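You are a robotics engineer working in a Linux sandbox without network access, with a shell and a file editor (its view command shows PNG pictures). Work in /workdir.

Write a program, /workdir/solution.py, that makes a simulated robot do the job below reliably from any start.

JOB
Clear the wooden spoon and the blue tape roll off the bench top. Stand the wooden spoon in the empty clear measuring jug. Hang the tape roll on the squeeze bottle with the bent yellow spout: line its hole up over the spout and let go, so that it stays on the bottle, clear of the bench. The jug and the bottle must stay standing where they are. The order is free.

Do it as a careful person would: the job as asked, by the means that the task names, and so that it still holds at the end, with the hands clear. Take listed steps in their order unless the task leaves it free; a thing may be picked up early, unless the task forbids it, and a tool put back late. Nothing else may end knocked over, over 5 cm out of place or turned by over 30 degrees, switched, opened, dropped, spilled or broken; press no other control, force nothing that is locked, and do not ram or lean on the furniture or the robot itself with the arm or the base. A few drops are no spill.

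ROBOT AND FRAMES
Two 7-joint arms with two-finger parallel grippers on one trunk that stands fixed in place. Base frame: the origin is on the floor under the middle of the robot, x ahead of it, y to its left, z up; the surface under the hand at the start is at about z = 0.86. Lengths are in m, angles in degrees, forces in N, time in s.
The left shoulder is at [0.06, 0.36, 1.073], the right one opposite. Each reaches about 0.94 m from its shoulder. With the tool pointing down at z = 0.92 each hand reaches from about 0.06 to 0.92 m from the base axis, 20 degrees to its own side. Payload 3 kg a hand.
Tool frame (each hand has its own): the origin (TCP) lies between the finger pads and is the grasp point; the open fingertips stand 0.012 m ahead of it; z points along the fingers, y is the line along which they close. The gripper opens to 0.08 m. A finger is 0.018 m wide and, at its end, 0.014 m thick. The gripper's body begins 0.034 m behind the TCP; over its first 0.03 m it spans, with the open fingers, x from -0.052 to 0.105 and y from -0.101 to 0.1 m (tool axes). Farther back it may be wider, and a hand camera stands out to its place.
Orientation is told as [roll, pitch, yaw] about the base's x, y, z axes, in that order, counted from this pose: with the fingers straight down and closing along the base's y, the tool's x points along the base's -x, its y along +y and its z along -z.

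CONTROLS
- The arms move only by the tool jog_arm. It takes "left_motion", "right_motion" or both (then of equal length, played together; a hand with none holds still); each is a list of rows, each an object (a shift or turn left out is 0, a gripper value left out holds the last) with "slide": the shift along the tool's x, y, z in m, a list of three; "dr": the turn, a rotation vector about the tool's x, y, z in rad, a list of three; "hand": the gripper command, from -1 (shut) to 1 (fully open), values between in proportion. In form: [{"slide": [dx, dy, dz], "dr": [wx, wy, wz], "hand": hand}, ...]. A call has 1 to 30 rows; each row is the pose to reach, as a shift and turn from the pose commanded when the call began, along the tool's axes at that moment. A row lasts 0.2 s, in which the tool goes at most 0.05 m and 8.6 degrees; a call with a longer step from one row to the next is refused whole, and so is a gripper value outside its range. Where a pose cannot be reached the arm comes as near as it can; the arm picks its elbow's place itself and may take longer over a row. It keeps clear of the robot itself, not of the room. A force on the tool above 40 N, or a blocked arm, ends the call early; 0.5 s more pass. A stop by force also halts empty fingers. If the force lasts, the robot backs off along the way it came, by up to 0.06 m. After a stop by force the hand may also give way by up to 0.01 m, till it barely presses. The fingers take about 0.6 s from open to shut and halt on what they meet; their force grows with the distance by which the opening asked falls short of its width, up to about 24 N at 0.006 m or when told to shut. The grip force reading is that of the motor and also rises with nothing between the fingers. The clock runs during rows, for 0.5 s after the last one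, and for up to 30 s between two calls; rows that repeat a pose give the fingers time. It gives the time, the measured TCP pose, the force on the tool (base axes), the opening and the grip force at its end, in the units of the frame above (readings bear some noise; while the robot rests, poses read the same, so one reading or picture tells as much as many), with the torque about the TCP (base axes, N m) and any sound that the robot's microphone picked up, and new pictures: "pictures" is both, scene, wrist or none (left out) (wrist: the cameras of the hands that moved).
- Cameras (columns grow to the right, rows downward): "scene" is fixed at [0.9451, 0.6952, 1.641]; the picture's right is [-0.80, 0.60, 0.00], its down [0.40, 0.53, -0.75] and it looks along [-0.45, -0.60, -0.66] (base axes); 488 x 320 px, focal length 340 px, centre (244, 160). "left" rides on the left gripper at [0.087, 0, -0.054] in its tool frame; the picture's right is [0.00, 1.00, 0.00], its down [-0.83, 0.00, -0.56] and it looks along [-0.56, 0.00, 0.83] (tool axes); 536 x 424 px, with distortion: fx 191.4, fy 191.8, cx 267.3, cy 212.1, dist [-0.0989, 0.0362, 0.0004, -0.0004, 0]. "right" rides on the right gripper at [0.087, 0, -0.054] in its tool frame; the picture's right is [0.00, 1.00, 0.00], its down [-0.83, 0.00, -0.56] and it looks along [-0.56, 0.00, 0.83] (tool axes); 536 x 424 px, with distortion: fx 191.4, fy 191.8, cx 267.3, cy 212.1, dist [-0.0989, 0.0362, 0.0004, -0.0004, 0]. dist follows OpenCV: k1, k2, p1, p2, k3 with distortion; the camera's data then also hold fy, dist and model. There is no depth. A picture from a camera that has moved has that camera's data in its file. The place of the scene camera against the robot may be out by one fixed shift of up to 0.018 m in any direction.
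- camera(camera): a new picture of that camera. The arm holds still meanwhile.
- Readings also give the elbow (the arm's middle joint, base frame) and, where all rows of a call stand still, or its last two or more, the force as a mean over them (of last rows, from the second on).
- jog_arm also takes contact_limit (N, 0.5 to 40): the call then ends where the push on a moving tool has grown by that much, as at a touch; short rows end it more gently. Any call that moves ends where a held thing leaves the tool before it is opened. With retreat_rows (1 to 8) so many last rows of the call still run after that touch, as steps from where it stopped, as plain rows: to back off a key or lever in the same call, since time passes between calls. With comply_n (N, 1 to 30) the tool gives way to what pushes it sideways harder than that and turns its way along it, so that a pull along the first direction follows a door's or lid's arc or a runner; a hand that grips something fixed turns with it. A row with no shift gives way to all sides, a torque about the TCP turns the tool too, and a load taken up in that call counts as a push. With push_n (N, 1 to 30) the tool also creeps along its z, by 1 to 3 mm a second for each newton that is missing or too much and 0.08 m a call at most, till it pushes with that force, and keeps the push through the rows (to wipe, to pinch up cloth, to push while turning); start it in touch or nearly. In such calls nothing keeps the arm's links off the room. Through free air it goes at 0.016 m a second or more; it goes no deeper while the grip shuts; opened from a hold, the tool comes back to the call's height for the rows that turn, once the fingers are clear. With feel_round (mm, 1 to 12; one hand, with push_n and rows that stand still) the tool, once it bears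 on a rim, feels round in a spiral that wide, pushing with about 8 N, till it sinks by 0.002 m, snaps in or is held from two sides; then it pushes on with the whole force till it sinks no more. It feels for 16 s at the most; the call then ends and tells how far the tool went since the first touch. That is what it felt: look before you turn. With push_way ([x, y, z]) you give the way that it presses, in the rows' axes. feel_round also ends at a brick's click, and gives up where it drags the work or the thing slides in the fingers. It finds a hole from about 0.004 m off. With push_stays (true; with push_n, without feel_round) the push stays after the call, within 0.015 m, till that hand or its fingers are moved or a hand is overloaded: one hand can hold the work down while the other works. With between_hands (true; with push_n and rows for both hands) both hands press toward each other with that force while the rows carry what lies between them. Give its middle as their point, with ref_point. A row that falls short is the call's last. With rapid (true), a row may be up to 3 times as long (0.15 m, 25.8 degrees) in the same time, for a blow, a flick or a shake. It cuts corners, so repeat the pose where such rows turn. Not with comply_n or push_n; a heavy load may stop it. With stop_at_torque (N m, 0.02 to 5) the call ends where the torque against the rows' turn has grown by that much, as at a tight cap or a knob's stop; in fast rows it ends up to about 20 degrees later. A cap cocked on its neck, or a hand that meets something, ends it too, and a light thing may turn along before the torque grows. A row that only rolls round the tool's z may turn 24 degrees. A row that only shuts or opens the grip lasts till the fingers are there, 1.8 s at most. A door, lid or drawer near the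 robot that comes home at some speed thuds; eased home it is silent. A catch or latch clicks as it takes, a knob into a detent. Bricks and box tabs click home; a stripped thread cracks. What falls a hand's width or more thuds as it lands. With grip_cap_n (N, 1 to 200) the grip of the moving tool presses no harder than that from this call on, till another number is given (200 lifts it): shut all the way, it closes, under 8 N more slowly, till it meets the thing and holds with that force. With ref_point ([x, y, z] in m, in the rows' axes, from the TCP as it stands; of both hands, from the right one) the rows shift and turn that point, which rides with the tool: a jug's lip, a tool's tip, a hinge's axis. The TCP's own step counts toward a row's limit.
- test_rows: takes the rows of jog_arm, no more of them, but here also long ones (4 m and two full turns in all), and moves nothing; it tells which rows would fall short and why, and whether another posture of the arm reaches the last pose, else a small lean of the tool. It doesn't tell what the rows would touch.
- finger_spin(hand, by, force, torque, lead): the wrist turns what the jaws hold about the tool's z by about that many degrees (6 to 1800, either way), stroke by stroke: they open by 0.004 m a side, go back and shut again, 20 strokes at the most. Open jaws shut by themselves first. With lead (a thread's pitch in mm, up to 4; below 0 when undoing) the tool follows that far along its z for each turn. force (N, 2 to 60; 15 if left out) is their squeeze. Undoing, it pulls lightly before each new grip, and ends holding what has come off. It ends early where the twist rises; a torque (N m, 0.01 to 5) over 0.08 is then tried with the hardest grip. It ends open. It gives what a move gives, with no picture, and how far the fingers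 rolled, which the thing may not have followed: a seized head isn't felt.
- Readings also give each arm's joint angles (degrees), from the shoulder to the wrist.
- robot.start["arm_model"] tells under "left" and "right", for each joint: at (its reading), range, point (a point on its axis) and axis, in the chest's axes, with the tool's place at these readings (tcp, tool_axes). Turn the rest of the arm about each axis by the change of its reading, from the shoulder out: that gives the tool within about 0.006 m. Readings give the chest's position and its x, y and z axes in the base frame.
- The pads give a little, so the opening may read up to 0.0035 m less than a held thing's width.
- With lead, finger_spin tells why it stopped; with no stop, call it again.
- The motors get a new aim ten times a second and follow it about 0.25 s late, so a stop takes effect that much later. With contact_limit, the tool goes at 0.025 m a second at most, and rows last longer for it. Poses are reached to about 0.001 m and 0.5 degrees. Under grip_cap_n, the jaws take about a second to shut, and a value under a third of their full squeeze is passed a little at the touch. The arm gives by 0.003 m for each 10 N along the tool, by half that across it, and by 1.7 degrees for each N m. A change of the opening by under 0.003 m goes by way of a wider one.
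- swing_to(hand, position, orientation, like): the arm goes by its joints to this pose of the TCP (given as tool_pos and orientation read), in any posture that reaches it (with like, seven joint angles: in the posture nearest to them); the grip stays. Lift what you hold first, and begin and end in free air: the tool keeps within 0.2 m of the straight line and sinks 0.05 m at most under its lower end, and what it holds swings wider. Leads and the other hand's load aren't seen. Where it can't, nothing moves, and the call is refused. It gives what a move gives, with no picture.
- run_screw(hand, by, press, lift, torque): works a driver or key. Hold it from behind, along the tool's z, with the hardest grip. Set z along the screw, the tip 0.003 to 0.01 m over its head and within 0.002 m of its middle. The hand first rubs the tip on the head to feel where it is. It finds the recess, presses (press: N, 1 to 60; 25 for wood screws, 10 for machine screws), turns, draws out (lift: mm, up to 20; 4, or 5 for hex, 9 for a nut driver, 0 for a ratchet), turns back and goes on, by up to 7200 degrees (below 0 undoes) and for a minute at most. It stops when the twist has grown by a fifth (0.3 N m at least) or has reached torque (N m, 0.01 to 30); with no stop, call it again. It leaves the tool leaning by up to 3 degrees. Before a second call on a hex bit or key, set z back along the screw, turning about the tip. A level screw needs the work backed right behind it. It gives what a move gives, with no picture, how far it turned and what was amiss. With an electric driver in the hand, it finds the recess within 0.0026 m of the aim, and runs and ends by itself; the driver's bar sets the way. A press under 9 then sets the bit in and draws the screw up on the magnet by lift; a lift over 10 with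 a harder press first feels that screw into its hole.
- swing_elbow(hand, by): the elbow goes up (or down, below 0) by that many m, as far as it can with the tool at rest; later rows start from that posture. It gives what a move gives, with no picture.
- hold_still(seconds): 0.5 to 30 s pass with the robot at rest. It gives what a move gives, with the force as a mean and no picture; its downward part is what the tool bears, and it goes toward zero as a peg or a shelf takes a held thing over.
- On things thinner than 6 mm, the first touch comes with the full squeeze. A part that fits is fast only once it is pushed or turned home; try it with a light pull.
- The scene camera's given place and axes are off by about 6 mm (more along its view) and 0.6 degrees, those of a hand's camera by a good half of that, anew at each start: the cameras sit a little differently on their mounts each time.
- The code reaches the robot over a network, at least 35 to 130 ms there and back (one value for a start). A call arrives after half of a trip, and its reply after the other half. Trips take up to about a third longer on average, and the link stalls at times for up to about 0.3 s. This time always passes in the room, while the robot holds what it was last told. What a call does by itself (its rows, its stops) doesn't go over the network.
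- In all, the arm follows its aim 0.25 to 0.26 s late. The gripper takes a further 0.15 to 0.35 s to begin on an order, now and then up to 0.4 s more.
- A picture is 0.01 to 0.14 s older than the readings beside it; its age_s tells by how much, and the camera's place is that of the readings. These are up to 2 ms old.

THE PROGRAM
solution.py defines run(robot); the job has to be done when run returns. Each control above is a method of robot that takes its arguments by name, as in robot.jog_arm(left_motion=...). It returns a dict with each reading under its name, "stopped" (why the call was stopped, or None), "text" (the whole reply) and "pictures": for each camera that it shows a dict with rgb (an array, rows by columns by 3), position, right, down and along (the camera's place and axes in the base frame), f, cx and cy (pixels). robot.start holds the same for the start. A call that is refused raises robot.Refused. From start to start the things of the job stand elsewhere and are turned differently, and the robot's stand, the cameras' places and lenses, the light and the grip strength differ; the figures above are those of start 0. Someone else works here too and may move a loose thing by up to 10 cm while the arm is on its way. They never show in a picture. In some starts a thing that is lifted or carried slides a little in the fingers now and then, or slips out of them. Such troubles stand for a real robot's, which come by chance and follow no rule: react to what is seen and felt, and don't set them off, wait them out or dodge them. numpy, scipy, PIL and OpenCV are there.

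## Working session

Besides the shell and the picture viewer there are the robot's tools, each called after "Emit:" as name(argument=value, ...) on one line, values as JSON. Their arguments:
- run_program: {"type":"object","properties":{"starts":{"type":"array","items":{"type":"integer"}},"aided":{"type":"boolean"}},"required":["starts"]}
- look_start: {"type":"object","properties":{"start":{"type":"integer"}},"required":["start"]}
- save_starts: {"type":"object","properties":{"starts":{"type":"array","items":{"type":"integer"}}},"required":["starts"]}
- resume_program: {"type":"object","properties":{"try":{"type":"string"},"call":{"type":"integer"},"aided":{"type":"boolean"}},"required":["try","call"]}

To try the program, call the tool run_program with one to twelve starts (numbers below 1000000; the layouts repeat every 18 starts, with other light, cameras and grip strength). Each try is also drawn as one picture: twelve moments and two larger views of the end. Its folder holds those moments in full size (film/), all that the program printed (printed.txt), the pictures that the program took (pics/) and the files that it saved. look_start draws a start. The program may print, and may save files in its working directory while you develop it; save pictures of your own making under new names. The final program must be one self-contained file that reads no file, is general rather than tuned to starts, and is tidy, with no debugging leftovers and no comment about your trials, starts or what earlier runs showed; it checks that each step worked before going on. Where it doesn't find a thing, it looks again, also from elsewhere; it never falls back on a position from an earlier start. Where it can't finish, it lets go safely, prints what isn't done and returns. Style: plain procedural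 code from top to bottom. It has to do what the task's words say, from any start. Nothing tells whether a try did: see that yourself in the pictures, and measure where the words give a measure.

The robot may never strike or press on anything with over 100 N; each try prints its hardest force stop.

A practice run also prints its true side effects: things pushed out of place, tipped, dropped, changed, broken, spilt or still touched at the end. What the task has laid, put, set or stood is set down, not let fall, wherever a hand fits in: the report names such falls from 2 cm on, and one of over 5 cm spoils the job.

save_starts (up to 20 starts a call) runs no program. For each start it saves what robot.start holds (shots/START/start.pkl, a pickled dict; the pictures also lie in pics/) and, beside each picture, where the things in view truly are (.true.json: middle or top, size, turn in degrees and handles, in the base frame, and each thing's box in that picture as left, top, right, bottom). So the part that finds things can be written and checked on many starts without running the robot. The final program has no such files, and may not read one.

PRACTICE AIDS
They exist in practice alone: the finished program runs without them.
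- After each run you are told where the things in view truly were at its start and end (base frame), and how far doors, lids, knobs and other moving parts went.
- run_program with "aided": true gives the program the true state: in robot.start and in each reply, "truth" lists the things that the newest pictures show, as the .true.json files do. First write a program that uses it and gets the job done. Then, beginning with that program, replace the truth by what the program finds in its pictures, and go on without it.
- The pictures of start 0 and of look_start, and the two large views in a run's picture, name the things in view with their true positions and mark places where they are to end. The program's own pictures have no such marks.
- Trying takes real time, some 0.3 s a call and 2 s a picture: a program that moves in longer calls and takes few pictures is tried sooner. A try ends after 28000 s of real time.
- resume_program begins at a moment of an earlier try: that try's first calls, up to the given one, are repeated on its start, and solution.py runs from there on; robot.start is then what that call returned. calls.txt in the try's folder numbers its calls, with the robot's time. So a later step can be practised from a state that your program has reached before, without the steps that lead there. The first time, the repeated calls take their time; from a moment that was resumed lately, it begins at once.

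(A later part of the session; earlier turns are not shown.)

```bash
cd /workdir; cat src/c_arm.py src/d_move.py
```

```text
# ---------------------------------------------------------------- the arm's model

def arm_model(start, hand):
    """Joint points and axes of one arm in the base frame, at the joint angles 'at'."""
    model = start['arm_model'][hand]
    chest = np.array(start['chest position']), np.array(start['chest axes']).T
    axes = np.array(model['axis']) @ chest[1].T
    tool = Rotation.from_matrix(chest[1] @ np.array(model['tool_axes']).T).as_matrix()
    return {'hand': hand, 'at': np.array(model['at']), 'range': np.array(model['range']).T,
            'points': placed(chest, model['point']), 'axes': axes / np.linalg.norm(axes, axis=1, keepdims=True),
            'tool': (placed(chest, model['tcp']), tool)}


def arm_frames(arm, joints):
    """Joint points, joint axes and tool poses for rows of joint angles."""
    angles = np.radians(joints - arm['at'])
    shift, spin = np.zeros((len(joints), 3)), np.tile(np.eye(3), (len(joints), 1, 1))
    points, axes = [], []
    for point, axis, angle in zip(arm['points'], arm['axes'], angles.T):
        points.append(shift + spin @ point)
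        axes.append(spin @ axis)
        spin = spin @ turn_by(np.outer(angle, axis))
        shift = points[-1] - spin @ point
    return np.stack(points, 1), np.stack(axes, 1), (shift + spin @ arm['tool'][0], spin @ arm['tool'][1])


def solve_arm(arm, seeds, targets, rounds):
    """Joint angles near the seeds that bring the tool to the targets, and by how much they miss."""
    low, high = arm['range'] + [[JOINT_MARGIN], [-JOINT_MARGIN]]
    low[3] = STRAIGHTEST_ELBOW
    joints = np.array(seeds, float)
    for left in range(rounds, -1, -1):
        points, axes, tool = arm_frames(arm, joints)
        error = np.hstack([targets[0] - tool[0], 0.2 * rotation_vector(targets[1] @ tool[1].transpose(0, 2, 1))])
        miss = np.linalg.norm(error, axis=1)
        if not left or miss.max() < 1e-4:
            return joints, miss
        effect = np.concatenate([np.cross(axes, tool[0][:, None] - points), 0.2 * axes], 2)
        wish = (effect @ error[..., None])[..., 0]
        effect[((joints <= low) & (wish < 0)) | ((joints >= high) & (wish > 0))] = 0
        damping = (1e-4 + 0.02 * miss)[:, None, None] * np.eye(6)
        step = (effect @ np.linalg.solve(effect.transpose(0, 2, 1) @ effect + damping, error[..., None]))[..., 0]
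        step = np.degrees(step) / np.maximum(1, np.abs(step).max(1, keepdims=True) / 0.4)
        joints = np.clip(joints + step, low, high)


def first_guesses(arm, places):
    """Three elbow-up postures facing each place, with the wrist rolled differently."""
    toward = places - arm['points'][0]
    joints = np.tile(ELBOW_UP, (3, len(places), 1))
    joints[..., 0] = heading(toward.T) * arm['axes'][0, 2]
    joints[..., 6] = arm['range'][:, 6].mean() + np.array([[-110], [0], [110]])
    return joints.reshape(-1, 7)


# ---------------------------------------------------------------- keeping clear

def balls(points, radius):
    points = np.reshape(points, (-1, 3))
    return np.column_stack([points, np.broadcast_to(radius, len(points))])


def box_balls(low, high, radius):
    sides = [np.linspace(a + radius, b - radius, 1 + int(np.ceil((b - a - 2 * radius) / (1.9 * radius) - 1e-6)))
             for a, b in zip(low, high)]
    return balls(list(itertools.product(*sides)), radius)


def hand_balls():
    """The gripper's body, its camera and the wrist, as balls in the tool frame."""
    return np.vstack([box_balls((-0.022, -0.103, -0.075), (0.022, 0.103, -0.034), 0.0125),
                      box_balls((-0.028, -0.103, -0.125), (0.028, 0.103, -0.069), 0.028),
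                      box_balls((-0.054, -0.021, -0.091), (-0.024, 0.021, -0.044), 0.015),
                      box_balls((0.03, -0.021, -0.091), (0.109, 0.021, -0.047), 0.015),
                      balls([[0, y, -0.13] for y in (-0.065, 0.065)], 0.028),
                      balls([[0, 0, z] for z in (-0.145, -0.2, -0.24)], 0.055)])


def thing_balls(name, pose):
    if name == 'spoon':
        bowl = [[x, y, 0.002] for x in (0.087, 0.107, 0.127) for y in (-0.013, 0.013)] + [[0.14, 0, 0.002]]
        shape = [balls(np.outer(np.linspace(-0.144, 0.066, 15), [1, 0, 0]), 0.006), balls(bowl, 0.009)]
    elif name == 'tape':
        shape = [balls(circle(0.049, 0, 20), 0.011)]
    elif name == 'jug':
        handle = [[-0.086, 0, z] for z in (0.035, 0.055, 0.075, 0.096)] + [[-0.068, 0, 0.096]]
        shape = [balls(circle(0.05, RIM_HEIGHT - 0.007, 24), 0.008), balls([0, 0, 0.055], 0.05),
                 balls(handle, 0.011), balls([0.063, 0, 0.1], 0.011)]
    else:
        spout = np.array([np.interp(np.arange(0, 7.1, 0.5), range(len(SPOUT)), column) for column in SPOUT.T]).T
        shape = [balls([[0, 0, z] for z in (0.03, 0.055, 0.08, 0.106)], 0.037), balls([0, 0, 0.145], 0.0215),
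                 balls(circle(0.0155, 0.159, 10), 0.007), balls(np.insert(spout[:, :2], 1, 0, axis=1), spout[:, 2])]
    shape = np.vstack(shape)
    return balls(placed(pose, shape[:, :3]), shape[:, 3])


def finger_balls(width):
    return np.array([[0, side * (width / 2 + y), z, radius]
                     for side in (-1, 1) for y, z, radius in ((0.007, 0.003, 0.009), (0.015, -0.021, 0.013))])


def load_balls(job, hand):
    """The fingers and what they hold, as balls in the tool frame."""
    fingers, held = finger_balls(opening(job, hand)), job['held']
    return np.vstack([fingers, thing_balls(held['name'], held['pose'])]) if held else fingers


def arm_balls(arm, joints, carried):
    """Centres (a row for each posture) and radii of the balls that cover forearm, hand and load."""
    points, axes, tool = arm_frames(arm, joints)
    forearm = np.sign((arm['points'][3] - arm['points'][4]) @ arm['axes'][4]) * axes[:, 4]
    on_forearm = points[:, None, 4] + FOREARM[:, :1] * forearm[:, None] - FOREARM[:, 1:2] * axes[:, None, 5]
    on_tool = np.vstack([hand_balls(), carried])
    centres = tool[0][:, None] + on_tool[:, :3] @ tool[1].transpose(0, 2, 1)
    return np.concatenate([on_forearm, centres], 1), np.append(FOREARM[:, 2], on_tool[:, 3])


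def signed_distance(solid):
    return CLUTTER_CELL * (ndimage.distance_transform_edt(~solid) - ndimage.distance_transform_edt(solid))


def map_clutter(views, things):
    """Two grids of distances over the bench, from whatever is on it besides the things of the job.

    The first is from the places that look black from every side, and so are solid. The second is
    from the whole space above any covered part of the bench, which may or may not be.
    """
    sides = [np.arange(*ends, CLUTTER_CELL) for ends in (WORK_AREA[:2], WORK_AREA[2:], (BENCH, BENCH + 0.3))]
    points = np.stack(np.meshgrid(*sides, indexing='ij'), -1)
    seen, solid, covered = 0, True, True
    for view in views:
        pixels = project(view, points)
        shown = sample(view['valid'], pixels) > 0.9
        seen = seen + shown
        solid = solid & ~(shown & (sample(view['black'], pixels) < 0.5))
        covered = covered & ~(shown[..., :1] & (sample(view['plain'], pixels[:, :, :1]) > 0.5))
    for name, pose in things.items():
        for x, y, _, radius in np.vstack([balls(pose[0], 0.053), thing_balls(name, pose)]):
            seen *= np.linalg.norm(points[:, :, :1, :2] - [x, y], axis=-1) > radius + 0.015
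    heights = sides[2] - BENCH
    covered = ndimage.binary_opening(covered & (seen[..., :1] > 0), np.ones((3, 3, 1)))
    covered = ndimage.binary_closing(covered, np.ones((5, 5, 1)))
    solid &= seen > 2
    solid &= ndimage.binary_propagation(solid & (heights < 0.03), mask=ndimage.binary_dilation(solid, iterations=2))
    solid[0, 0, 0] = True
    return signed_distance(solid), signed_distance(solid | (covered & (heights < CLUTTER_HEIGHT)))


def clutter_room(job, points):
    cells = np.moveaxis(points - [WORK_AREA[0], WORK_AREA[2], BENCH], -1, 0) / CLUTTER_CELL
    return np.array([ndimage.map_coordinates(grid, cells, order=1, mode='nearest') for grid in job['clutter']])


def crowding(job, hand, joints, carried, ignored):
    """For each posture, a cost for coming near anything, and the least gap to a known thing."""
    other = 'left' if hand == 'right' else 'right'
    centres, radii = arm_balls(job['arms'][other], joint_angles(job, other)[None], np.zeros((0, 4)))
    solids = np.vstack([balls(centres[0], radii + 0.03)[radii > 0.025]]
                       + [thing_balls(name, pose) for name, pose in job['things'].items() if name not in ignored])
    centres, radii = arm_balls(job['arms'][hand], joints, carried)
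    gap = np.array([(cdist(row, solids[:, :3]) - solids[:, 3]).min(1) for row in centres]) - radii
    black, doubtful = clutter_room(job, centres) - radii
    doubtful = np.maximum(doubtful, 0)
    above = centres[..., 2] - BENCH - radii
    # Wrist and forearm, the large balls, feel no touch and so count twice near doubtful places.
    rooms = [(gap, 0.04, 3), (above, 0.015, 3), (black, 0.025, 6), (doubtful, 0.025, 6),
             (doubtful[:, radii > 0.03], 0.035, 4)]
    cost = 0.0
    for room, margin, weight in rooms:
        lack = np.maximum(1 - room / margin, 0)
        cost = cost + weight * (lack.max(1) ** 2 + 5 * (lack ** 2).mean(1))
    return cost, gap.min(1)


def best_path(job, hand, paths, costs, carried, ignored):
    """Of equally long lists of tool poses: the cheapest one's cost, its number and its first posture."""
    arm = job['arms'][hand]
    joints = first_guesses(arm, np.array([path[0][0] for path in paths]))
    numbers = np.tile(np.arange(len(paths)), 3)
    postures = np.zeros((len(numbers), 0, 7))
    for step in range(len(paths[0])):
        joints, miss = solve_arm(arm, joints, stacked([paths[n][step] for n in numbers]), 12 if step else 40)
        postures = np.concatenate([postures, joints[:, None]], 1)[miss < 0.001]
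        joints, numbers = joints[miss < 0.001], numbers[miss < 0.001]
        if not len(numbers):
            return np.inf, None, None
    cost, gap = crowding(job, hand, postures.reshape(-1, 7), carried, ignored)
    cost = np.where(gap > 0, cost, np.inf).reshape(len(numbers), -1).max(1) + np.asarray(costs)[numbers]
    slack = np.minimum(postures - arm['range'][0], arm['range'][1] - postures)
    slack[..., 3] = np.minimum(slack[..., 3], postures[..., 3] - STRAIGHTEST_ELBOW + 10)
    slack[..., 5] = np.minimum(slack[..., 5], MOST_FOLDED_WRIST - postures[..., 5])
    cost += 3 * (np.maximum(1 - slack / 30, 0) ** 2).max(1).sum(1)
    cost += (np.abs(postures[..., [2, 4]]).max(1) ** 2).sum(1) / 100 ** 2
    cost += np.abs(postures[:, 0] - joint_angles(job, hand)).max(1) / 400
    best = np.argmin(cost)
    return cost[best], numbers[best], postures[best, 0]


def within_reach(job, hand, path):
    """Whether the arm can go along the tool poses from its present posture."""
    joints = joint_angles(job, hand)[None]
    for pose in path:
        joints, miss = solve_arm(job['arms'][hand], joints, stacked([pose]), 20)
        if miss[0] > 0.002:
            return False
    return True


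def carrying_cost(job, hand, joints):
    """For each posture, a cost for holding the load high, out over the bench's edge or over clutter."""
    held = job['held']
    if not held:
        return np.zeros(len(joints))
    places, spins = arm_frames(job['arms'][hand], joints)[2]
    x, y, z = (places + spins @ held['pose'][0]).T
    nearest = min(pose[0][0] for pose in (held['lay'], *job['things'].values()))
    room = clutter_room(job, np.column_stack([x, y, np.full(len(z), BENCH)]))[1]
    return z - BENCH + 10 * np.maximum(nearest + 0.02 - x, 0) + 10 * np.maximum(0.05 - room, 0)


def best_crossing(job, hand, goal):
    """Postures that lead from the present one to the goal, and how crowded each of them is."""
    arm = job['arms'][hand]
    ends = []
    for joints in (joint_angles(job, hand), goal):
        place, spin = (part[0] for part in arm_frames(arm, joints[None])[2])
        inward = (arm['points'][0] - place) * [1, 1, 0]
        lifts = [(place + up * UP + back * inward, spin) for up in (0.07, 0.15, 0.25) for back in (0, 0.12)]
        raised = solve_arm(arm, np.tile(joints, (len(lifts), 1)), stacked(lifts), 15)[0]
        ends.append([np.linspace(joints, via, 5) for via in [joints, *raised]])
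    routes = np.array([np.vstack([out, np.linspace(out[-1], into[-1], 16)[1:-1], into[::-1]])
                       for out in ends[0] for into in ends[1]])
    cost, gap = crowding(job, hand, routes.reshape(-1, 7), load_balls(job, hand), ())
    cost = (cost + 100 * (gap < 0.005)).reshape(len(routes), -1)
    toll = 0.05 + cost + carrying_cost(job, hand, routes.reshape(-1, 7)).reshape(len(routes), -1)
    steps = np.abs(np.diff(routes, axis=1)).max(2)
    best = np.argmin((steps * (toll[:, 1:] + toll[:, :-1])).sum(1))
    return routes[best], cost[best]


def viewing_posture(job, hand, posture, name):
    """A posture near the given one from which the camera sees a thing past the fingers' load."""
    arm, view = job['arms'][hand], job['held']['view']
    place, spin = (part[0] for part in arm_frames(arm, posture[None])[2])
    shifts = np.vstack([circle(reach, 0.02, 12) for reach in (0.07, 0.11, 0.15)])
    joints = solve_arm(arm, np.tile(posture, (len(shifts), 1)), stacked([(place + s, spin) for s in shifts]), 20)[0]
    points = thing_balls(name, job['things'][name])[:, :3]
    room = np.minimum(ndimage.distance_transform_edt(np.pad(view['valid'][20:-20, 20:-20], 20)) / 30, 1)
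    shown = [sample(room, project(view, placed(inverse(tool), points))).mean()
             for tool in zip(*arm_frames(arm, joints)[2])]
    cost = crowding(job, hand, joints, load_balls(job, hand), ())[0] + 3 * carrying_cost(job, hand, joints)
    return joints[np.argmax(shown - 0.1 * cost - 0.5 * np.linalg.norm(shifts, axis=1))]


# ---------------------------------------------------------------- moving and looking

class Setback(Exception):
    """A step did not work; the hand backs out and the job goes on from what is then seen."""


class Impasse(Exception):
    """As things stand there is no way to go on with a thing."""


def tool_pose(job, hand):
    return np.array(job['now'][hand + '_tool_pos']), turn('xyz', job['now'][hand + '_orientation']) @ TOOL_DOWN


def joint_angles(job, hand):
    return np.array(job['now'][hand + '_joint angles'])


def opening(job, hand):
    return job['now'][hand + '_gripper_width']


def jog(job, hand, rows, **options):
    job['now'] = job['robot'].jog_arm(**{hand + '_motion': rows}, **options)


def set_opening(job, hand, width):
    jog(job, hand, [{'hand': width / 0.04 - 1}] * 2)


def as_rows(start, poses):
    steps = [compose(inverse(start), pose) for pose in poses]
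    return [{'slide': place.tolist(), 'dr': rotation_vector(spin).tolist()} for place, spin in steps]


def follow(job, hand, poses, pace, slack=0.005, **options):
    """Move the tool through the poses, by at most pace metres a row, easing in and out."""
    poses = [tool_pose(job, hand), *poses]
    lengths = [max(far, angle / 170, 1e-6) / pace for far, angle in map(apart, poses, poses[1:])]
    marks = np.append(0, np.cumsum(lengths))
    places, spins = stacked(poses)
    spins = Slerp(marks, Rotation.from_matrix(spins))
    cuts = np.linspace(0, marks[-1], int(marks[-1] / 24) + 2)
    for begin, end in zip(cuts, cuts[1:]):
        count = int(end - begin) + 3
        speeds = np.minimum(np.minimum(np.arange(1, count + 1), np.arange(count, 0, -1)), 3)
        at = np.minimum(begin + (end - begin) * np.cumsum(speeds) / speeds.sum(), end)
        way = zip(np.array([np.interp(at, marks, column) for column in places.T]).T, spins(at).as_matrix())
        rows = as_rows(tool_pose(job, hand), way)
        jog(job, hand, rows + rows[-1:], **options)
        check_hold(job)
        if job['now']['stopped']:
            break
    far, angle = apart(tool_pose(job, hand), poses[-1])
    if far > slack + 0.02 * apart(poses[0], poses[-1])[0] or angle > 3:
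        raise Setback(f'the {hand} hand ended {far:.3f} m and {angle:.0f} degrees short of its aim')


def check_hold(job):
    held = job['held']
    if held and opening(job, held['hand']) < LEAST_WIDTH[held['name']]:
        job['held'], job['surveyed'] = None, False
        raise Setback(f"the {held['name']} is not in the fingers")


def travel(job, hand, goal):
    """Take the arm to a posture by the clearest way, and feel along where even that is tight."""
    route, cost = best_crossing(job, hand, goal)
    poses = list(zip(*arm_frames(job['arms'][hand], route)[2]))
    for tight, steps in itertools.groupby(range(1, len(route)), lambda step: cost[step] > TIGHT):
        if tight:
            follow(job, hand, [poses[step] for step in steps], 0.005, contact_limit=6)
        else:
            follow(job, hand, [poses[step] for step in steps], 0.03 if job['held'] else 0.042)


def settle_elbow(job, hand, posture):
    """The arm places its elbow itself; put it where the plan has found room for it."""
    if np.abs(joint_angles(job, hand) - posture).max() > 12:
        job['now'] = job['robot'].swing_to(hand=hand, position=job['now'][hand + '_tool_pos'],
                                           orientation=job['now'][hand + '_orientation'], like=posture.tolist())
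        check_hold(job)


def travel_near(job, hand, pose):
    """Take the tool to a pose in free air, or as near to it as the arm reaches."""
    arm = job['arms'][hand]
    if apart(tool_pose(job, hand), pose)[0] > 0.02:
        travel(job, hand, solve_arm(arm, first_guesses(arm, pose[0][None])[1:2], stacked([pose]), 40)[0][0])


def park(job, hand):
    travel_near(job, hand, (PARKED * [1, HANDS[hand], 1], TOOL_DOWN))


def wrist_view(job, hand, reply):
    """The wrist picture of a reply as a view, with its camera placed in the tool frame."""
    tool = tool_pose(job, hand)
    view = moved_view(make_view(reply['pictures'][hand]), inverse(tool))
    return {**view, 'hand': hand, 'tool': tool, 'opening': opening(job, hand)}


def take_view(job, hand):
    return wrist_view(job, hand, job['robot'].camera(camera=hand))


def corrected(job, view):
    """The view from where its camera truly sits, without the gripper."""
    view = {**view, 'position': view['position'] + job['camera_error'][view['hand']], 'valid': view['valid'].copy()}
    blank(view, gripper_shapes(view['opening']))
    return view


def in_base_frame(view):
    return moved_view(view, view['tool'])


def look(job, hand):
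    """A new wrist view in the base frame; a held thing is measured in the fingers and blanked."""
    view = corrected(job, take_view(job, hand))
    held = job['held']
    if held:
        pose, score = fit_held(view, held['name'], held['pose'])
        if score > SURE[held['name']]:
            held['pose'] = pose
        blank(view, held_shapes(held['name'], held['pose']))
        held['view'] = view
    return in_base_frame(view)
```

```bash
cd /workdir; cat src/e_job.py; cat dev/hook.py; cat dev/lib.py
```

```text
# ---------------------------------------------------------------- planning the two moves

def grips(name):
    """Ways to hold a lying thing, as (cost, pose of the thing in the tool frame).

    The hand leans back about its closing axis, which keeps it more upright when the thing is
    tilted forward; its camera is behind (0) or in front (180).
    """
    if name == 'spoon':
        ways = [(near + level + camera / 75, [-back, 0, 0.0075 + 0.00011 * abs(lean)], lean, camera)
                for near, back in ((0, 0.055), (1, 0.025), (1, 0.085), (3, 0.12), (3, -0.005), (3, -0.04))
                for level, lean in ((0, 8), (1, -6), (2, 20)) for camera in (0, 180)]
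    else:
        ways = [(cost, [0, side * TAPE_WALL, 0.008], lean, camera) for side in (-1, 1) for cost, lean, camera in
                ((0, 20, 0), (0.5, 8, 0), (0, 20, 180), (0.5, 8, 180), (0.5, 32, 180), (2, 41, 180))]
    return [(cost, inverse((np.array(place), turn('y', -lean) @ turn('z', camera) @ TOOL_DOWN)))
            for cost, place, lean, camera in ways]


def drawn_back(tool, distance):
    return shifted(tool, -distance * tool[1][:, 2])


def picking_paths(name, pose, grip):
    """Tool poses high over, just over and at a lying thing; the roll can be taken anywhere round."""
    yaws = range(0, 360, 15) if name == 'tape' else [0]
    tools = [compose(compose(pose, (np.zeros(3), turn('z', yaw))), inverse(grip)) for yaw in yaws]
    return [[shifted(tool, up * UP) for up in (0.09, 0.03, 0)] for tool in tools]


def placing_paths(job, name, grip):
    """Costs and tool poses of the ways to bring a thing home; the last pose is the hand's way off."""
    if name == 'spoon':
        tips = [[-0.02, 0, z] for z in (0.145, 0.085, 0.03, 0.002)]
        ways = [(1.0 * (np.cos(np.radians(toward)) > 0.8),
                 [compose(job['things']['jug'], spoon_in_jug(toward, 30, tip)) for tip in tips])
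                for toward in range(0, 360, 15)]
    else:
        ways = [(cost + abs(spin) / 40, [compose(job['things']['bottle'], tape_on_bottle(*row, spin)) for row in rows])
                for cost, rows in THREADINGS for spin in (0, -20, 20, -40, 40)]
    paths = [[compose(pose, inverse(grip)) for pose in poses] for _, poses in ways]
    return [cost for cost, _ in ways], [path + [drawn_back(path[-1], 0.06)] for path in paths]


def plan_placing(job, name, hand, grip, tried=()):
    costs, paths = placing_paths(job, name, grip)
    costs = [cost + tried.count(number) ** 2 / 2 for number, cost in enumerate(costs)]
    return best_path(job, hand, paths, costs, finger_balls(OPEN_TO_LEAVE[name]), [name])


def plan_picking(job, name):
    """The hand, grip, path number and first posture that serve best for both picking and placing.

    Where no grip serves for both, the thing is first moved to a place with more room.
    """
    picks = []
    for hand, (style, (cost, grip)) in itertools.product(HANDS, enumerate(grips(name))):
        paths = picking_paths(name, job['things'][name], grip)
        more, number, posture = best_path(job, hand, paths, np.zeros(len(paths)), np.zeros((0, 4)), [name])
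        failures = job['failed'].count((name, hand, style))
        picks.append((cost + more + 1.5 * failures ** 2, hand, style, grip, number, posture))
    least, plan = np.inf, None
    for cost, hand, style, grip, number, posture in sorted(picks, key=lambda pick: pick[0]):
        if cost < least:
            cost += min(plan_placing(job, name, hand, grip)[0], REGRIP_COST)
        if cost < least:
            least, plan = cost, (hand, style, grip, number, posture)
    if plan is None:
        raise Impasse(f'no hand can get at the {name}')
    return plan


# ---------------------------------------------------------------- the steps of the job

def is_home(job, name):
    return name in job['things'] and job['things'][name][0][2] > BENCH + 0.05


def locate(job, views, name, area):
    """Pose and score of a thing within an area; once lifted, it may also be at its goal."""
    things = job['things']
    fits = [{'spoon': find_spoon, 'tape': find_tape, 'bottle': find_bottle, 'jug': find_jug}[name](views, area)]
    if name == 'spoon' and name in job['lifted'] and 'jug' in things:
        fits.append(find_standing_spoon(views, things['jug']))
    if name == 'tape' and name in job['lifted'] and 'bottle' in things:
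        fits.append(find_hanging_tape(views, things['bottle']))
    return max(fits, key=lambda fit: fit[1])


def look_out(job, hand, x, sides):
    """Views of the bench from places on the hand's own side; it ends parked."""
    spin, shots = turn('y', 15) @ TOOL_DOWN, []
    for y in sides:
        travel_near(job, hand, ([x, HANDS[hand] * y, LOOKOUT_HEIGHT] - spin @ CAMERA, spin))
        shots.append(take_view(job, hand))
    park(job, hand)
    if hand not in job['camera_error']:
        job['camera_error'][hand] = camera_error([job['first_views'][hand], *shots])
    return [in_base_frame(corrected(job, view)) for view in shots]


def survey(job):
    """Look over the whole bench, and from further places if a thing is not seen."""
    for hand in HANDS:
        park(job, hand)
        set_opening(job, hand, 0.08)
    things, unseen, views = job['things'], ['jug', 'bottle', 'spoon', 'tape'], []
    for x, sides in LOOKOUTS:
        latest = [view for hand in HANDS for view in look_out(job, hand, x, sides)]
        views += latest
        for name in list(unseen):
            pose, score = locate(job, latest, name, WORK_AREA)
            if score > SURE[name]:
                things[name] = pose
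                unseen.remove(name)
            elif name in HOMES:
                things.pop(name, None)
        if not unseen:
            break
    views += [in_base_frame(corrected(job, view)) for view in job['first_views'].values()]
    job['clutter'] = map_clutter(views, things)
    job['surveyed'] = True


def strayed(name, known, pose):
    """How far a thing lies from its known place; a spoon moved along its handle matters less."""
    return np.linalg.norm(placed(inverse(known), pose[0]) * [0.3 if name == 'spoon' else 1, 1, 1])


def moved(job, name):
    """The setback of a thing that has left its place; an empty hand then surveys the bench anew."""
    job['surveyed'] = bool(job['held'])
    return Setback(f'the {name} has been moved')


def look_again(job, hand, name):
    """Find a thing anew from close by; where it has been moved, the plan no longer holds."""
    known = job['things'][name]
    views = [look(job, hand)]
    pose, score = refit(views, name, known)
    if score < CLEAR[name]:
        found, better = locate(job, views, name, around(known, 0.2))
        if better > 1.3 * score:
            pose, score = found, better
    if score < SURE[name]:
        job['surveyed'] = False
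        raise Setback(f'the {name} is not where it was')
    job['things'][name] = pose
    if strayed(name, known, pose) > 0.02 or apart(known, pose)[1] > 12:
        raise moved(job, name)


def check_place(job, hand, name):
    """Make sure that a thing is still in its place, if enough of it shows past the hand."""
    known = job['things'][name]
    view = look(job, hand)
    if sample(view['valid'], project(view, thing_balls(name, known)[:, :3])).mean() > LEAST_SHOWN[name]:
        pose, score = refit([view], name, known)
        if score < 0.7 * SURE[name] or strayed(name, known, pose) > 0.007:
            raise moved(job, name)


def pick_up(job, name):
    hand, style, grip, number, posture = plan_picking(job, name)
    take_turn(job, hand)
    job['trying'] = name, hand, style
    set_opening(job, hand, OPEN_TO_PICK[name])
    travel(job, hand, posture)
    settle_elbow(job, hand, posture)
    look_again(job, hand, name)
    path = picking_paths(name, job['things'][name], grip)[number]
    follow(job, hand, [path[1]], 0.005, contact_limit=6)
    check_place(job, hand, name)
    follow(job, hand, [path[2]], 0.003, contact_limit=4)
    set_opening(job, hand, 0)
    if not LEAST_WIDTH[name] < opening(job, hand) < 2.6 * LEAST_WIDTH[name]:
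        set_opening(job, hand, OPEN_TO_PICK[name])
        raise Setback(f'the fingers did not close on the {name}')
    grip = shifted(grip, compose(inverse(tool_pose(job, hand)), path[2])[0] * [1, 0, 1])
    job['held'] = {'name': name, 'hand': hand, 'pose': grip, 'lay': job['things'].pop(name),
                   'path': path, 'posture': posture, 'way_out': [], 'tried': []}
    job['lifted'].add(name)
    follow(job, hand, [path[0]], 0.015)


def plan_laying(job):
    """Tool poses and first posture for laying the held thing down with the most room round it."""
    held = job['held']
    others = np.vstack([thing_balls(name, pose) for name, pose in job['things'].items()])
    # Between the places where the things stand there is sure to be bench.
    places = np.array([pose[0][:2] for pose in (held['lay'], *job['things'].values())])
    paths, costs = [], []
    for shift in np.vstack([np.zeros(3), circle(0.06, 0, 8), circle(0.12, 0, 12), circle(0.2, 0, 16)]):
        pose = shifted(held['lay'], shift)
        points = thing_balls(held['name'], pose)[:, :3]
        room = np.minimum((cdist(points[:, :2], others[:, :2]) - others[:, 3]).min(1), clutter_room(job, points)[1])
        on_bench = (places.min(0) <= pose[0][:2]).all() and (pose[0][:2] <= places.max(0)).all()
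        if not paths or on_bench and room.min() > 0.03:
            paths.append([shifted(tool, shift + 0.002 * UP) for tool in held['path']])
            costs.append(60 * np.mean(np.maximum(1 - room / 0.13, 0) ** 2) + 5 * np.linalg.norm(shift))
    _, number, posture = best_path(job, held['hand'], paths, costs, np.zeros((0, 4)), ())
    return (paths[0], held['posture']) if number is None else (paths[number], posture)


def put_aside(job):
    """Lay the held thing back on the bench, to take it anew or to give up safely."""
    name, hand = job['held']['name'], job['held']['hand']
    path, posture = plan_laying(job)
    travel(job, hand, posture)
    settle_elbow(job, hand, posture)
    follow(job, hand, path[1:], 0.004, slack=0.02, contact_limit=8)
    job.update(held=None, surveyed=False)
    set_opening(job, hand, OPEN_TO_PICK[name])
    follow(job, hand, path[:1], 0.015)


def way_home(job):
    """Path number and first posture for the held thing, as it now lies in the fingers."""
    held = job['held']
    cost, number, posture = plan_placing(job, held['name'], held['hand'], held['pose'], held['tried'])
    if not np.isfinite(cost):
        job['surveyed'] = False
        raise Setback(f"the {held['name']} cannot be brought home in this grip")
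    return number, posture


def bring_home(job):
    """Take the held thing home in stages, checking the grip and the goal before each."""
    held = job['held']
    name, hand = held['name'], held['hand']
    look(job, hand)
    travel(job, hand, viewing_posture(job, hand, way_home(job)[1], HOMES[name]))
    look_again(job, hand, HOMES[name])
    number, posture = way_home(job)
    planned = held['pose']
    held['tried'].append(number)
    travel(job, hand, posture)
    settle_elbow(job, hand, posture)
    for first, last, slack in STAGES[name]:
        check_place(job, hand, HOMES[name])
        path = placing_paths(job, name, held['pose'])[1][number]
        held['way_out'] = path[:first][::-1]
        far, angle = apart(planned, held['pose'])
        if far > 0.015 or angle > 10 or not within_reach(job, hand, path[first:]):
            raise Setback(f'the {name} has shifted in the fingers')
        follow(job, hand, path[first:last], 0.005, slack=slack, contact_limit=5)
    job['things'][name] = compose(tool_pose(job, hand), held['pose'])
    job.update(held=None, trying=None, surveyed=False)
    set_opening(job, hand, OPEN_TO_LEAVE[name])
    follow(job, hand, path[-1:], 0.01)


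def take_turn(job, hand):
    """Only one arm works at a time."""
    if job['hand'] != hand:
        park(job, job['hand'])
    job['hand'] = hand


def back_out(job):
    """After a setback, leave the tight place by the way that the hand came."""
    hand, held = job['hand'], job['held']
    try:
        if held:
            follow(job, hand, held['way_out'] or [tool_pose(job, hand)], 0.008)
            held['way_out'] = []
        elif tool_pose(job, hand)[0][2] < BENCH + 0.25:
            follow(job, hand, [shifted(tool_pose(job, hand), 0.06 * UP)], 0.005, slack=0.03, contact_limit=6)
    except (Setback, job['robot'].Refused) as setback:
        print('While backing out:', setback)


def attempt(job, name):
    """Do what is left to do for one thing; true once the pictures show it at home."""
    if job['held'] and not job['surveyed']:
        put_aside(job)
    if not job['surveyed']:
        survey(job)
    if is_home(job, name):
        return True
    if not job['held']:
        for needed in (name, HOMES[name]):
            if needed not in job['things']:
                raise Impasse(f'the {needed} is nowhere to be seen')
        pick_up(job, name)
    bring_home(job)
    return False


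def wind_up(job):
    """Leave nothing in the fingers, see how things stand and take both hands clear."""
    for _ in range(3):
        try:
            if job['held']:
                put_aside(job)
            if not job['surveyed']:
                survey(job)
            for hand in HANDS:
                park(job, hand)
            return
        except (Setback, job['robot'].Refused) as setback:
            print('Setback:', setback)
            back_out(job)


def move_thing(job, name):
    """Bring one thing home, trying again after setbacks."""
    for _ in range(ATTEMPTS):
        try:
            if attempt(job, name):
                break
        except (Setback, job['robot'].Refused) as setback:
            print('Setback:', setback)
            job['failed'].append(job['trying'])
            back_out(job)
        except Impasse as impasse:
            print('Impasse:', impasse)
            break
    wind_up(job)


def run(robot):
    job = {'robot': robot, 'now': robot.start, 'arms': {hand: arm_model(robot.start, hand) for hand in HANDS},
           'camera_error': {}, 'things': {}, 'clutter': np.ones((2, 1, 1, 1)), 'surveyed': False, 'lifted': set(),
           'hand': 'left', 'held': None, 'trying': None, 'failed': []}
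    job['first_views'] = {hand: wrist_view(job, hand, robot.start) for hand in HANDS}
    # The second round is for a thing that the other one was in the way of, or that has come off again.
    for name in 2 * list(HOMES):
        move_thing(job, name)
        if job['held']:
            print(f"The {job['held']['name']} could not be laid down.")
            break
    for name, home in HOMES.items():
        if job['surveyed'] and is_home(job, name):
            print(f'Done: the {name} is at the {home}.')
        else:
            print(f'Not done: the {name} is not seen at the {home}.')


# ======== development wrapper
import pickle as _pk, time as _tm
_run=run; _ALL=[]; _LOG=[]; _SH=[]; _J={}
def _log(*a): _LOG.append(' '.join(str(x) for x in a))
class _Spy:
    def __init__(s,r): s.r=r; s.start=r.start; s.Refused=r.Refused; s.last=r.start; s.truth={}; s.n=0
    def jog_arm(s,**k):
        s.n+=1; s.last=s.r.jog_arm(**k)
        if s.last['stopped']: _log('STOP',s.n,s.last['t'],s.last['stopped'])
        h=[x for x in k if x.endswith('_motion')][0][:-7]; r=s.last
        _ALL.append('%d t%.1f %s %d %s %s F%s w%s g%s %s'%(s.n,r['t'],h[0],len(k[h+'_motion']),r[h+'_tool_pos'],r[h+'_orientation'],r[h+'_wrist_force'],r[h+'_gripper_width'],r[h+'_grasp_force'],r['text'].count('sound') and [l for l in r['text'].splitlines() if 'sound' in l]))
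        return s.last
    def __getattr__(s,n):
        def f(**k):
            s.n+=1; r=getattr(s.r,n)(**k)
            if n=='swing_to': _log('  swing',s.n,'%.1fs'%(r['t']-s.last['t']),np.round(np.array(r[k['hand']+'_joint angles'])-k['like']),np.round(1000*(np.array(r[k['hand']+'_tool_pos'])-k['position']),1)); s.last=r
            if n=='camera':
                d={a:b for a,b in s.last.items() if a!='pictures'}; d['pictures']=r['pictures']; d['truth']=r.get('truth'); d['n']=s.n
                j=_J['job']; d['held']=j['held'] and {a:b for a,b in j['held'].items() if a!='view'}; d['things']=dict(j['things']); d['cam']=dict(j['camera_error']); _SH.append(d)
                s.truth={t['name']:t for t in r.get('truth') or []}
            return r
        return f
_N={'spoon':'wooden spoon','tape':'masking tape roll','bottle':'wash bottle','jug':'cloudy measuring jug'}
def _err(job,name,pose):
    t=job['robot'].truth.get(_N[name])
    if not t or pose is None: return ''
    c={'spoon':[0,0,.002],'tape':[0,0,0],'bottle':[.015,0,.1045],'jug':[-.0135,0,.0545]}[name]
    return 'err %s'%np.round(1000*(placed(pose,c)-t['centre'])).astype(int)
def _wrap(name,after):
    f=globals()[name]
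    def g(*a,**k):
        r=f(*a,**k); after(r,*a,**k); return r
    globals()[name]=g
_r=lambda x,n=3:np.round(x,n)
_pt=globals()['tool_pose']
def tool_pose(job,hand): _J['job']=job; return _pt(job,hand)
_wrap('plan_picking',lambda r,job,name:_log('plan',name,r[0],'style',r[1],'path',r[3],_r(r[4],0),'t',job['now']['t']))
_wrap('locate',lambda r,job,v,name,area:_log('  locate',name,_r(r[0][0]),*_J.get('sc')))
for _f in ('find_spoon','find_tape','find_bottle','find_jug'): _wrap(_f,lambda r,*a:_J.__setitem__('sc',[round(r[1],2)]))
for _f in ('find_standing_spoon','find_hanging_tape'): _wrap(_f,lambda r,*a:_J['sc'].append(round(r[1],2)))
_wrap('fit_held',lambda r,v,name,last:_log('  held',name,'s%.2f'%r[1],_r(1000*r[0][0],1),'turn',_r(np.degrees(rotation_vector(r[0][1]@last[1].T)),1),'w',v['opening'],_err(_J['job'],name,compose(_pt(_J['job'],_J['job']['hand']),r[0]))))
_wrap('refit',lambda r,v,name,g:len(v)==1 and _log('  refit',_J['job']['robot'].n,name,'s%.2f'%r[1],_r(1000*(r[0][0]-g[0])[:2],1),round(heading((g[1].T@r[0][1])[:,0]),1),_err(_J['job'],name,r[0])))
_wrap('way_home',lambda r,job:_log('place',r[0],_r(r[1],0)))
_SHORT=[]
def print(*a): _log('>>',*a); _SHORT.append(' '.join(map(str,a))+' @%d'%_J['job']['robot'].n)
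def run(robot):
    import builtins
    try: _run(_Spy(robot))
    finally:
        _pk.dump({'start':dict(robot.start),'shots':_SH},open('shots.pkl','wb')); open('all.txt','w').write('\n'.join(_ALL)+'\n'); open('log.txt','w').write('\n'.join(_LOG)+'\n')
        builtins.print('\n'.join(_SHORT))
import glob,pickle,sys,time
sys.path.insert(0,'/workdir/dev')
exec(''.join(open(f).read() for f in sorted(glob.glob('/workdir/src/[a-z]_*.py'))))
from geo import save,hcat,vcat
from tr import truth as truth0
np.set_printoptions(precision=3,suppress=True,linewidth=170)
def tpose(r,h): return np.array(r[h+'_tool_pos']),turn('xyz',r[h+'_orientation'])@TOOL_DOWN
def tview(r,h,e=np.zeros(3)):
    v=make_view(r['pictures'][h]); v['rgb']=r['pictures'][h]['rgb']
    if h!='scene':
        T=tpose(r,h); v=moved_view(v,inverse(T)); v['position']=v['position']+e; blank(v,gripper_shapes(r[h+'_gripper_width'])); v=moved_view(v,T)
    return v
def true_poses(ts):
    T={t['name']:t for t in ts}; o={}
    if 'wooden spoon' in T: t=T['wooden spoon']; o['spoon']=standing(*t['centre'][:2],t['yaw'],BENCH+.006)
    if 'masking tape roll' in T: t=T['masking tape roll']; o['tape']=standing(*t['centre'][:2],0,BENCH+.0095)
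    if 'wash bottle' in T: t=T['wash bottle']; p=standing(*t['centre'][:2],t['yaw']+180); o['bottle']=shifted(p,-.015*p[1][:,0])
    if 'cloudy measuring jug' in T: t=T['cloudy measuring jug']; p=standing(*t['centre'][:2],t['yaw']); o['jug']=shifted(p,.0135*p[1][:,0])
    return o
def err(p,t): return '%5.1f %5.1f %6.1f'%(*(1000*(p[0]-t[0])[:2]),heading((t[1].T@p[1])[:,0]))
def draw(v,parts,pose,im=None,col=(255,0,0)):
    im=np.ascontiguousarray(v['rgb']).copy() if im is None else im
    for n,P,s,k in parts:
        h=cv2.convexHull(project(v,placed(pose,P)).astype(np.float32)); cv2.polylines(im,[np.round(h*16).astype(np.int32)],True,col,1,cv2.LINE_AA,4)
    return im
def layout_job(i):
    s=pickle.load(open(f'shots/{i}/start.pkl','rb')); ts=list(truth0(i).values())
    f=glob.glob(f'runs/011_start{i+18}/survey.pkl')
    if f:
        D=pickle.load(open(f[0],'rb')); V=[tview(d,list(d['pictures'])[0]) for d in D[1:]]; ts=sum([d['truth'] for d in D],[])
    else: V=[tview(s,h) for h in('left','right','scene')]
    job={'now':dict(s),'arms':{h:arm_model(s,h) for h in HANDS},'things':true_poses(ts),'held':None,'failed':[]}
    job['clutter']=map_clutter(V+[tview(s,h) for h in HANDS],job['things'])
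    for h in HANDS:
        arm=job['arms'][h]; p=(PARKED*[1,HANDS[h],1],TOOL_DOWN)
        q,m=solve_arm(arm,first_guesses(arm,p[0][None])[1:2],stacked([p]),40); job['now'][h+'_joint angles']=q[0]
    return job
def shots(run): return pickle.load(open(f'runs/{run}/shots.pkl','rb'))['shots']
def shot(run,n): return [d for d in shots(run) if d['n']>=n][0]
def local_view(d):
    h=list(d['pictures'])[0]; v=tview(d,h,d['cam'].get(h,np.zeros(3))); return moved_view(v,inverse(tpose(d,h))),tpose(d,h)
def zoom(v,name,items,box,k=4):
    """items: (parts,pose,colour)"""
    src=v['rgb'] if name=='rgb' else np.repeat((255*v[name]).astype(np.uint8)[...,None],3,-1)
    src=(src*(0.6+0.4*v['valid'][...,None])).astype(np.uint8)
    im=cv2.resize(np.ascontiguousarray(src[box[2]:box[3],box[0]:box[1]]),None,fx=k,fy=k,interpolation=cv2.INTER_CUBIC)
    for parts,pose,col in items:
        for n,P,s,_ in parts:
            h=cv2.convexHull(((project(v,placed(pose,P))-[box[0],box[2]]+.5)*k-.5).astype(np.float32)); cv2.polylines(im,[np.round(h*16).astype(np.int32)],True,col,1,cv2.LINE_AA,4)
    return im
NAMES={'spoon':'wooden spoon','tape':'masking tape roll','bottle':'wash bottle','jug':'cloudy measuring jug'}
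def true_of(d,name): return {t['name']:t for t in d['truth'] or []}.get(NAMES[name])
```

View /workdir/runs/021_start127/film.png

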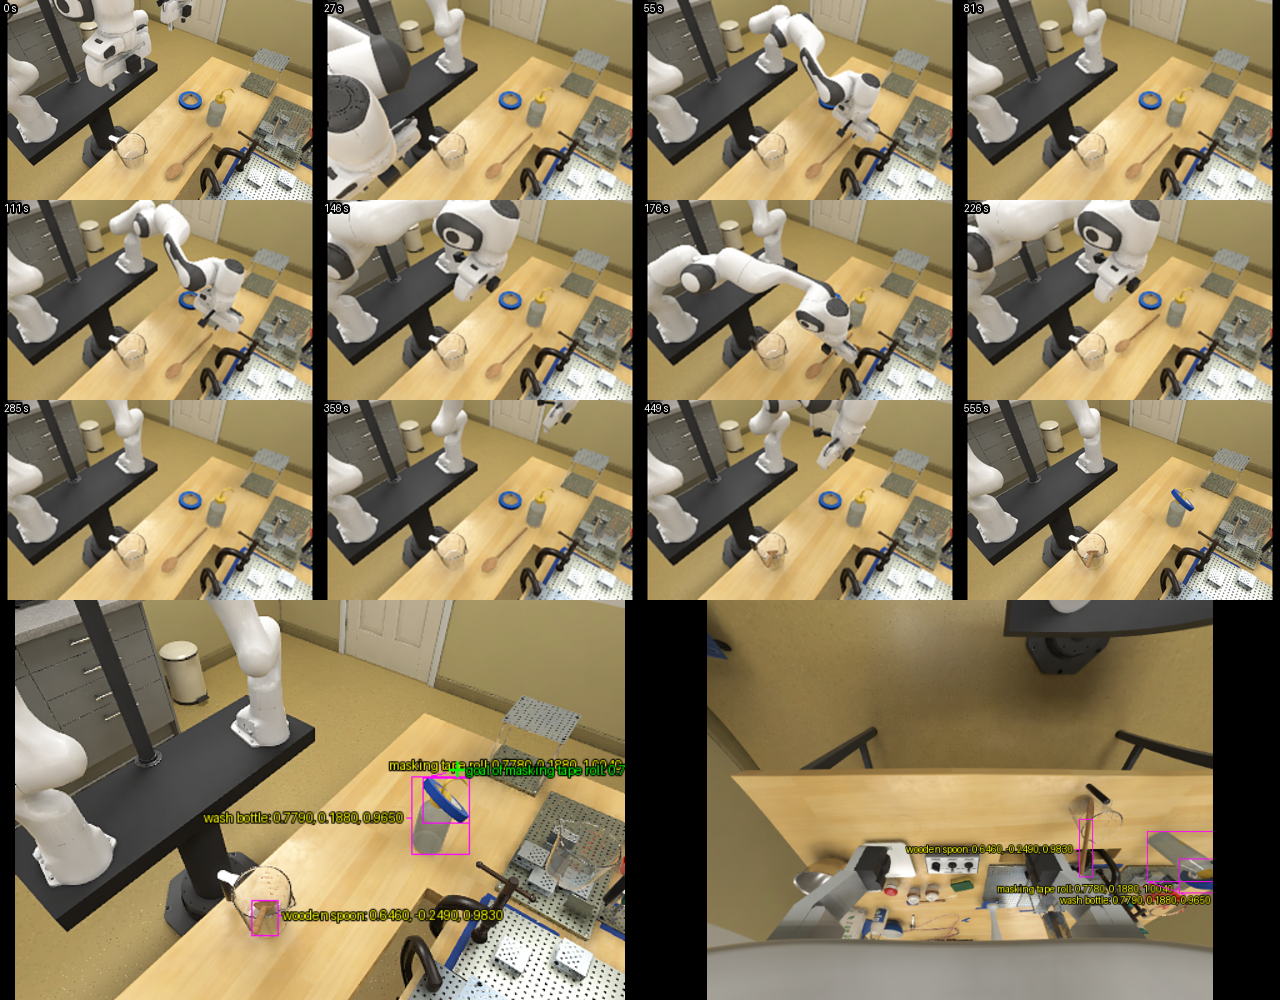

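```bash
cd /workdir; awk '$1>=112 && $1<=140' runs/021_start127/all.txt | cut -c1-220; echo; awk '$1>=86 && $1<=98' runs/021_start127/all.txt | cut -c1-220; echo;  awk '$1>=150 && $1<=162' runs/021_start127/all.txt | cut -c1-220; echo; awk '$1>=64 && $1<=80' runs/021_start127/all.txt | cut -c1-220
```

```text
112 t290.7 l 24 [0.719, 0.0091, 1.0935] [-0.1, -8.0, -95.9] F[0.5, -0.2, 0.5] w0.0397 g0.0 0
113 t294.6 l 17 [0.7393, -0.0022, 1.0308] [-0.1, -8.1, -95.9] F[0.1, 0.8, -0.2] w0.0397 g0.0 0
114 t298.6 l 17 [0.7503, -0.0086, 0.9649] [-0.1, -8.1, -95.9] F[-0.1, 0.6, -0.1] w0.0397 g0.1 0
116 t302.4 l 16 [0.7551, -0.0053, 0.9056] [-0.1, -8.1, -95.9] F[-0.4, -0.7, 0.0] w0.0397 g0.1 0
118 t305.8 l 14 [0.7552, -0.0043, 0.8735] [0.2, -7.7, -96.0] F[0.2, -0.6, 1.5] w0.0399 g0.1 0
119 t306.8 l 2 [0.7547, -0.0044, 0.8734] [0.2, -7.6, -96.0] F[0.0, 0.4, 0.7] w0.0106 g27.2 0
120 t309.3 l 10 [0.7555, -0.0052, 0.9637] [-0.2, -8.0, -95.9] F[1.1, 0.7, -0.8] w0.0129 g0.0 0
122 t313.5 l 17 [0.7435, 0.0023, 1.0308] [-0.2, -8.0, -95.9] F[0.2, 0.2, -0.5] w0.0129 g0.0 0
123 t318.0 l 20 [0.6957, -0.0233, 1.1862] [21.0, 5.1, -137.6] F[-0.2, -1.1, -0.9] w0.0129 g0.1 0
124 t322.6 l 20 [0.6541, -0.0968, 1.1782] [-0.1, 51.9, 145.1] F[0.1, -0.3, 0.9] w0.0129 g0.0 0
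126 t325.1 l 9 [0.6459, -0.2594, 1.1599] [0.2, 51.7, 130.4] F[-0.1, 0.2, -0.3] w0.0129 g0.1 0
129 t330.5 l 16 [0.6474, -0.2586, 1.0997] [0.2, 51.8, 130.3] F[0.6, 0.3, -0.5] w0.0129 g0.1 0
131 t333.9 l 14 [0.6456, -0.2584, 1.0439] [-0.6, 52.2, 129.7] F[-0.1, -1.1, -0.1] w0.0129 g0.0 0
133 t336.4 l 9 [0.6469, -0.2585, 1.0176] [0.2, 52.1, 130.3] F[0.1, 0.4, 0.1] w0.0129 g0.0 0
134 t337.7 l 2 [0.647, -0.2585, 1.0175] [0.2, 52.1, 129.8] F[-0.1, -0.4, 0.3] w0.04 g0.0 0
135 t340.3 l 10 [0.6176, -0.2223, 1.0531] [0.2, 51.7, 130.3] F[0.5, 0.1, 0.4] w0.04 g0.0 0
136 t344.9 l 20 [0.7039, 0.348, 1.1894] [22.9, 11.1, -110.4] F[-0.6, -0.1, -0.8] w0.04 g0.0 0
137 t349.4 l 20 [0.3491, 0.6194, 1.2718] [0.2, -0.1, 0.2] F[-0.2, 0.9, 0.2] w0.04 g0.1 0
138 t350.9 l 2 [0.3491, 0.6194, 1.2719] [0.2, -0.1, 0.2] F[-0.3, 0.2, 0.2] w0.0797 g0.1 0
139 t351.9 r 2 [0.3532, -0.621, 1.268] [0.1, 0.2, -0.2] F[0.1, 0.2, 0.0] w0.0799 g0.1 0
140 t356.3 l 19 [0.6523, 0.1007, 1.2027] [-0.1, 15.3, 0.0] F[-0.1, -0.1, -0.9] w0.0797 g0.1 0

86 t221.6 l 12 [0.3512, 0.6196, 1.2718] [-0.2, 0.1, -0.3] F[-0.4, -0.2, -0.8] w0.0799 g0.1 0
87 t226.0 r 19 [0.6505, -0.0999, 1.2021] [-0.2, 15.2, 0.2] F[-0.5, 0.1, -1.2] w0.0799 g0.0 0
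89 t229.0 r 12 [0.6493, -0.4408, 1.2034] [0.1, 14.7, -0.2] F[0.0, -0.2, -0.4] w0.0799 g0.1 0
91 t232.1 r 12 [0.3482, -0.6222, 1.2708] [0.2, 0.0, 0.2] F[0.1, -0.1, 0.4] w0.0799 g0.0 0
92 t238.1 l 2 [0.3515, 0.6196, 1.2717] [-0.2, 0.1, -0.3] F[0.1, -0.1, -0.6] w0.04 g0.0 0
93 t243.1 l 22 [0.6814, 0.07, 0.9648] [-0.3, -8.0, -96.9] F[0.1, -0.7, 0.6] w0.04 g0.1 0
95 t247.3 l 16 [0.6874, 0.0744, 0.9033] [-0.2, -8.0, -97.4] F[0.8, -0.3, -0.6] w0.04 g0.0 0
97 t251.1 l 16 [0.6878, 0.0752, 0.9624] [0.2, -7.9, -97.5] F[-0.2, -0.2, -0.1] w0.04 g0.0 0
98 t256.1 l 22 [0.3514, 0.6195, 1.2693] [-0.2, -0.1, -0.2] F[-1.4, -0.1, -0.5] w0.04 g0.1 0

150 t378.6 l 2 [0.3492, 0.6232, 1.2696] [-0.1, 0.2, 0.2] F[-0.2, 0.7, -0.5] w0.04 g0.1 0
151 t384.0 l 24 [0.7207, 0.0064, 1.0949] [0.0, -8.4, -96.1] F[0.6, -0.3, -0.2] w0.04 g0.1 0
152 t388.0 l 17 [0.7374, -0.0001, 1.033] [0.1, -8.4, -96.1] F[-0.4, 0.5, 0.0] w0.04 g0.1 0
153 t391.9 l 17 [0.7512, -0.0097, 0.9637] [-0.1, -7.8, -95.7] F[-0.4, 1.0, -0.1] w0.04 g0.0 0
155 t395.5 l 15 [0.7543, -0.0028, 0.9045] [-0.1, -7.8, -96.2] F[-0.2, -0.4, 0.6] w0.04 g0.0 0
157 t399.0 l 14 [0.7533, -0.0052, 0.8752] [-0.1, -7.8, -96.2] F[0.1, 0.0, -0.3] w0.04 g0.1 0
158 t400.3 l 2 [0.7532, -0.0051, 0.875] [0.2, -8.1, -96.2] F[-0.5, -0.6, 0.1] w0.0108 g26.2 0
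159 t402.6 l 9 [0.7566, -0.0032, 0.9627] [0.0, -7.8, -96.2] F[0.0, -0.7, -0.6] w0.0108 g27.0 0
161 t406.8 l 17 [0.7453, 0.0047, 1.0299] [-0.3, -8.1, -96.2] F[-0.4, 0.1, -0.6] w0.0108 g27.2 0
162 t411.5 l 21 [0.6873, -0.0358, 1.1915] [23.2, 0.0, -144.6] F[-0.1, -0.4, 0.1] w0.0108 g26.9 0

64 t171.2 r 17 [0.7784, -0.0495, 0.9641] [0.0, 5.8, -97.0] F[-1.0, -1.0, -0.6] w0.0399 g0.0 0
67 t176.2 r 15 [0.7834, -0.0427, 0.905] [0.0, 5.9, -97.0] F[0.4, -0.7, -0.4] w0.0399 g0.1 0
69 t179.6 r 14 [0.7823, -0.0432, 0.8734] [0.0, 5.9, -97.5] F[0.5, 0.1, 0.4] w0.0399 g0.1 0
70 t181.0 r 2 [0.7823, -0.0432, 0.8735] [0.0, 5.9, -97.5] F[-0.4, 0.2, 0.2] w0.0107 g27.7 0
71 t183.5 r 10 [0.7821, -0.0447, 0.9642] [0.1, 6.0, -97.0] F[-1.2, -1.2, -0.2] w0.0107 g27.1 0
73 t185.0 r 4 [0.7821, -0.0446, 0.964] [0.1, 6.0, -97.0] F[0.5, 0.1, -0.6] w0.0107 g26.8 0
74 t189.0 r 17 [0.7681, -0.047, 1.0303] [0.0, 6.0, -97.0] F[-0.1, 0.2, -0.8] w0.0107 g27.3 0
75 t193.4 r 19 [0.6798, 0.016, 0.967] [0.3, 5.9, -97.0] F[-0.7, -0.2, 0.1] w0.0107 g27.1 0
76 t199.1 r 26 [0.679, 0.0171, 0.876] [0.3, 5.9, -97.0] F[0.3, -1.0, -0.7] w0.0107 g26.7 0
77 t200.6 r 2 [0.679, 0.0171, 0.876] [0.3, 5.9, -97.0] F[-0.3, 0.8, 1.1] w0.0404 g0.0 0
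78 t203.2 r 10 [0.6786, 0.0159, 0.9669] [-0.1, 6.0, -97.4] F[-0.3, 0.5, 0.7] w0.0404 g0.2 0
79 t204.1 l 2 [0.3498, 0.6207, 1.2703] [-0.2, -0.1, 0.1] F[-0.2, 0.1, 0.0] w0.0799 g0.1 0
80 t209.5 r 24 [0.349, -0.6201, 1.2715] [0.1, 0.1, -0.3] F[0.9, 0.8, 0.8] w0.0404 g0.0 0
```

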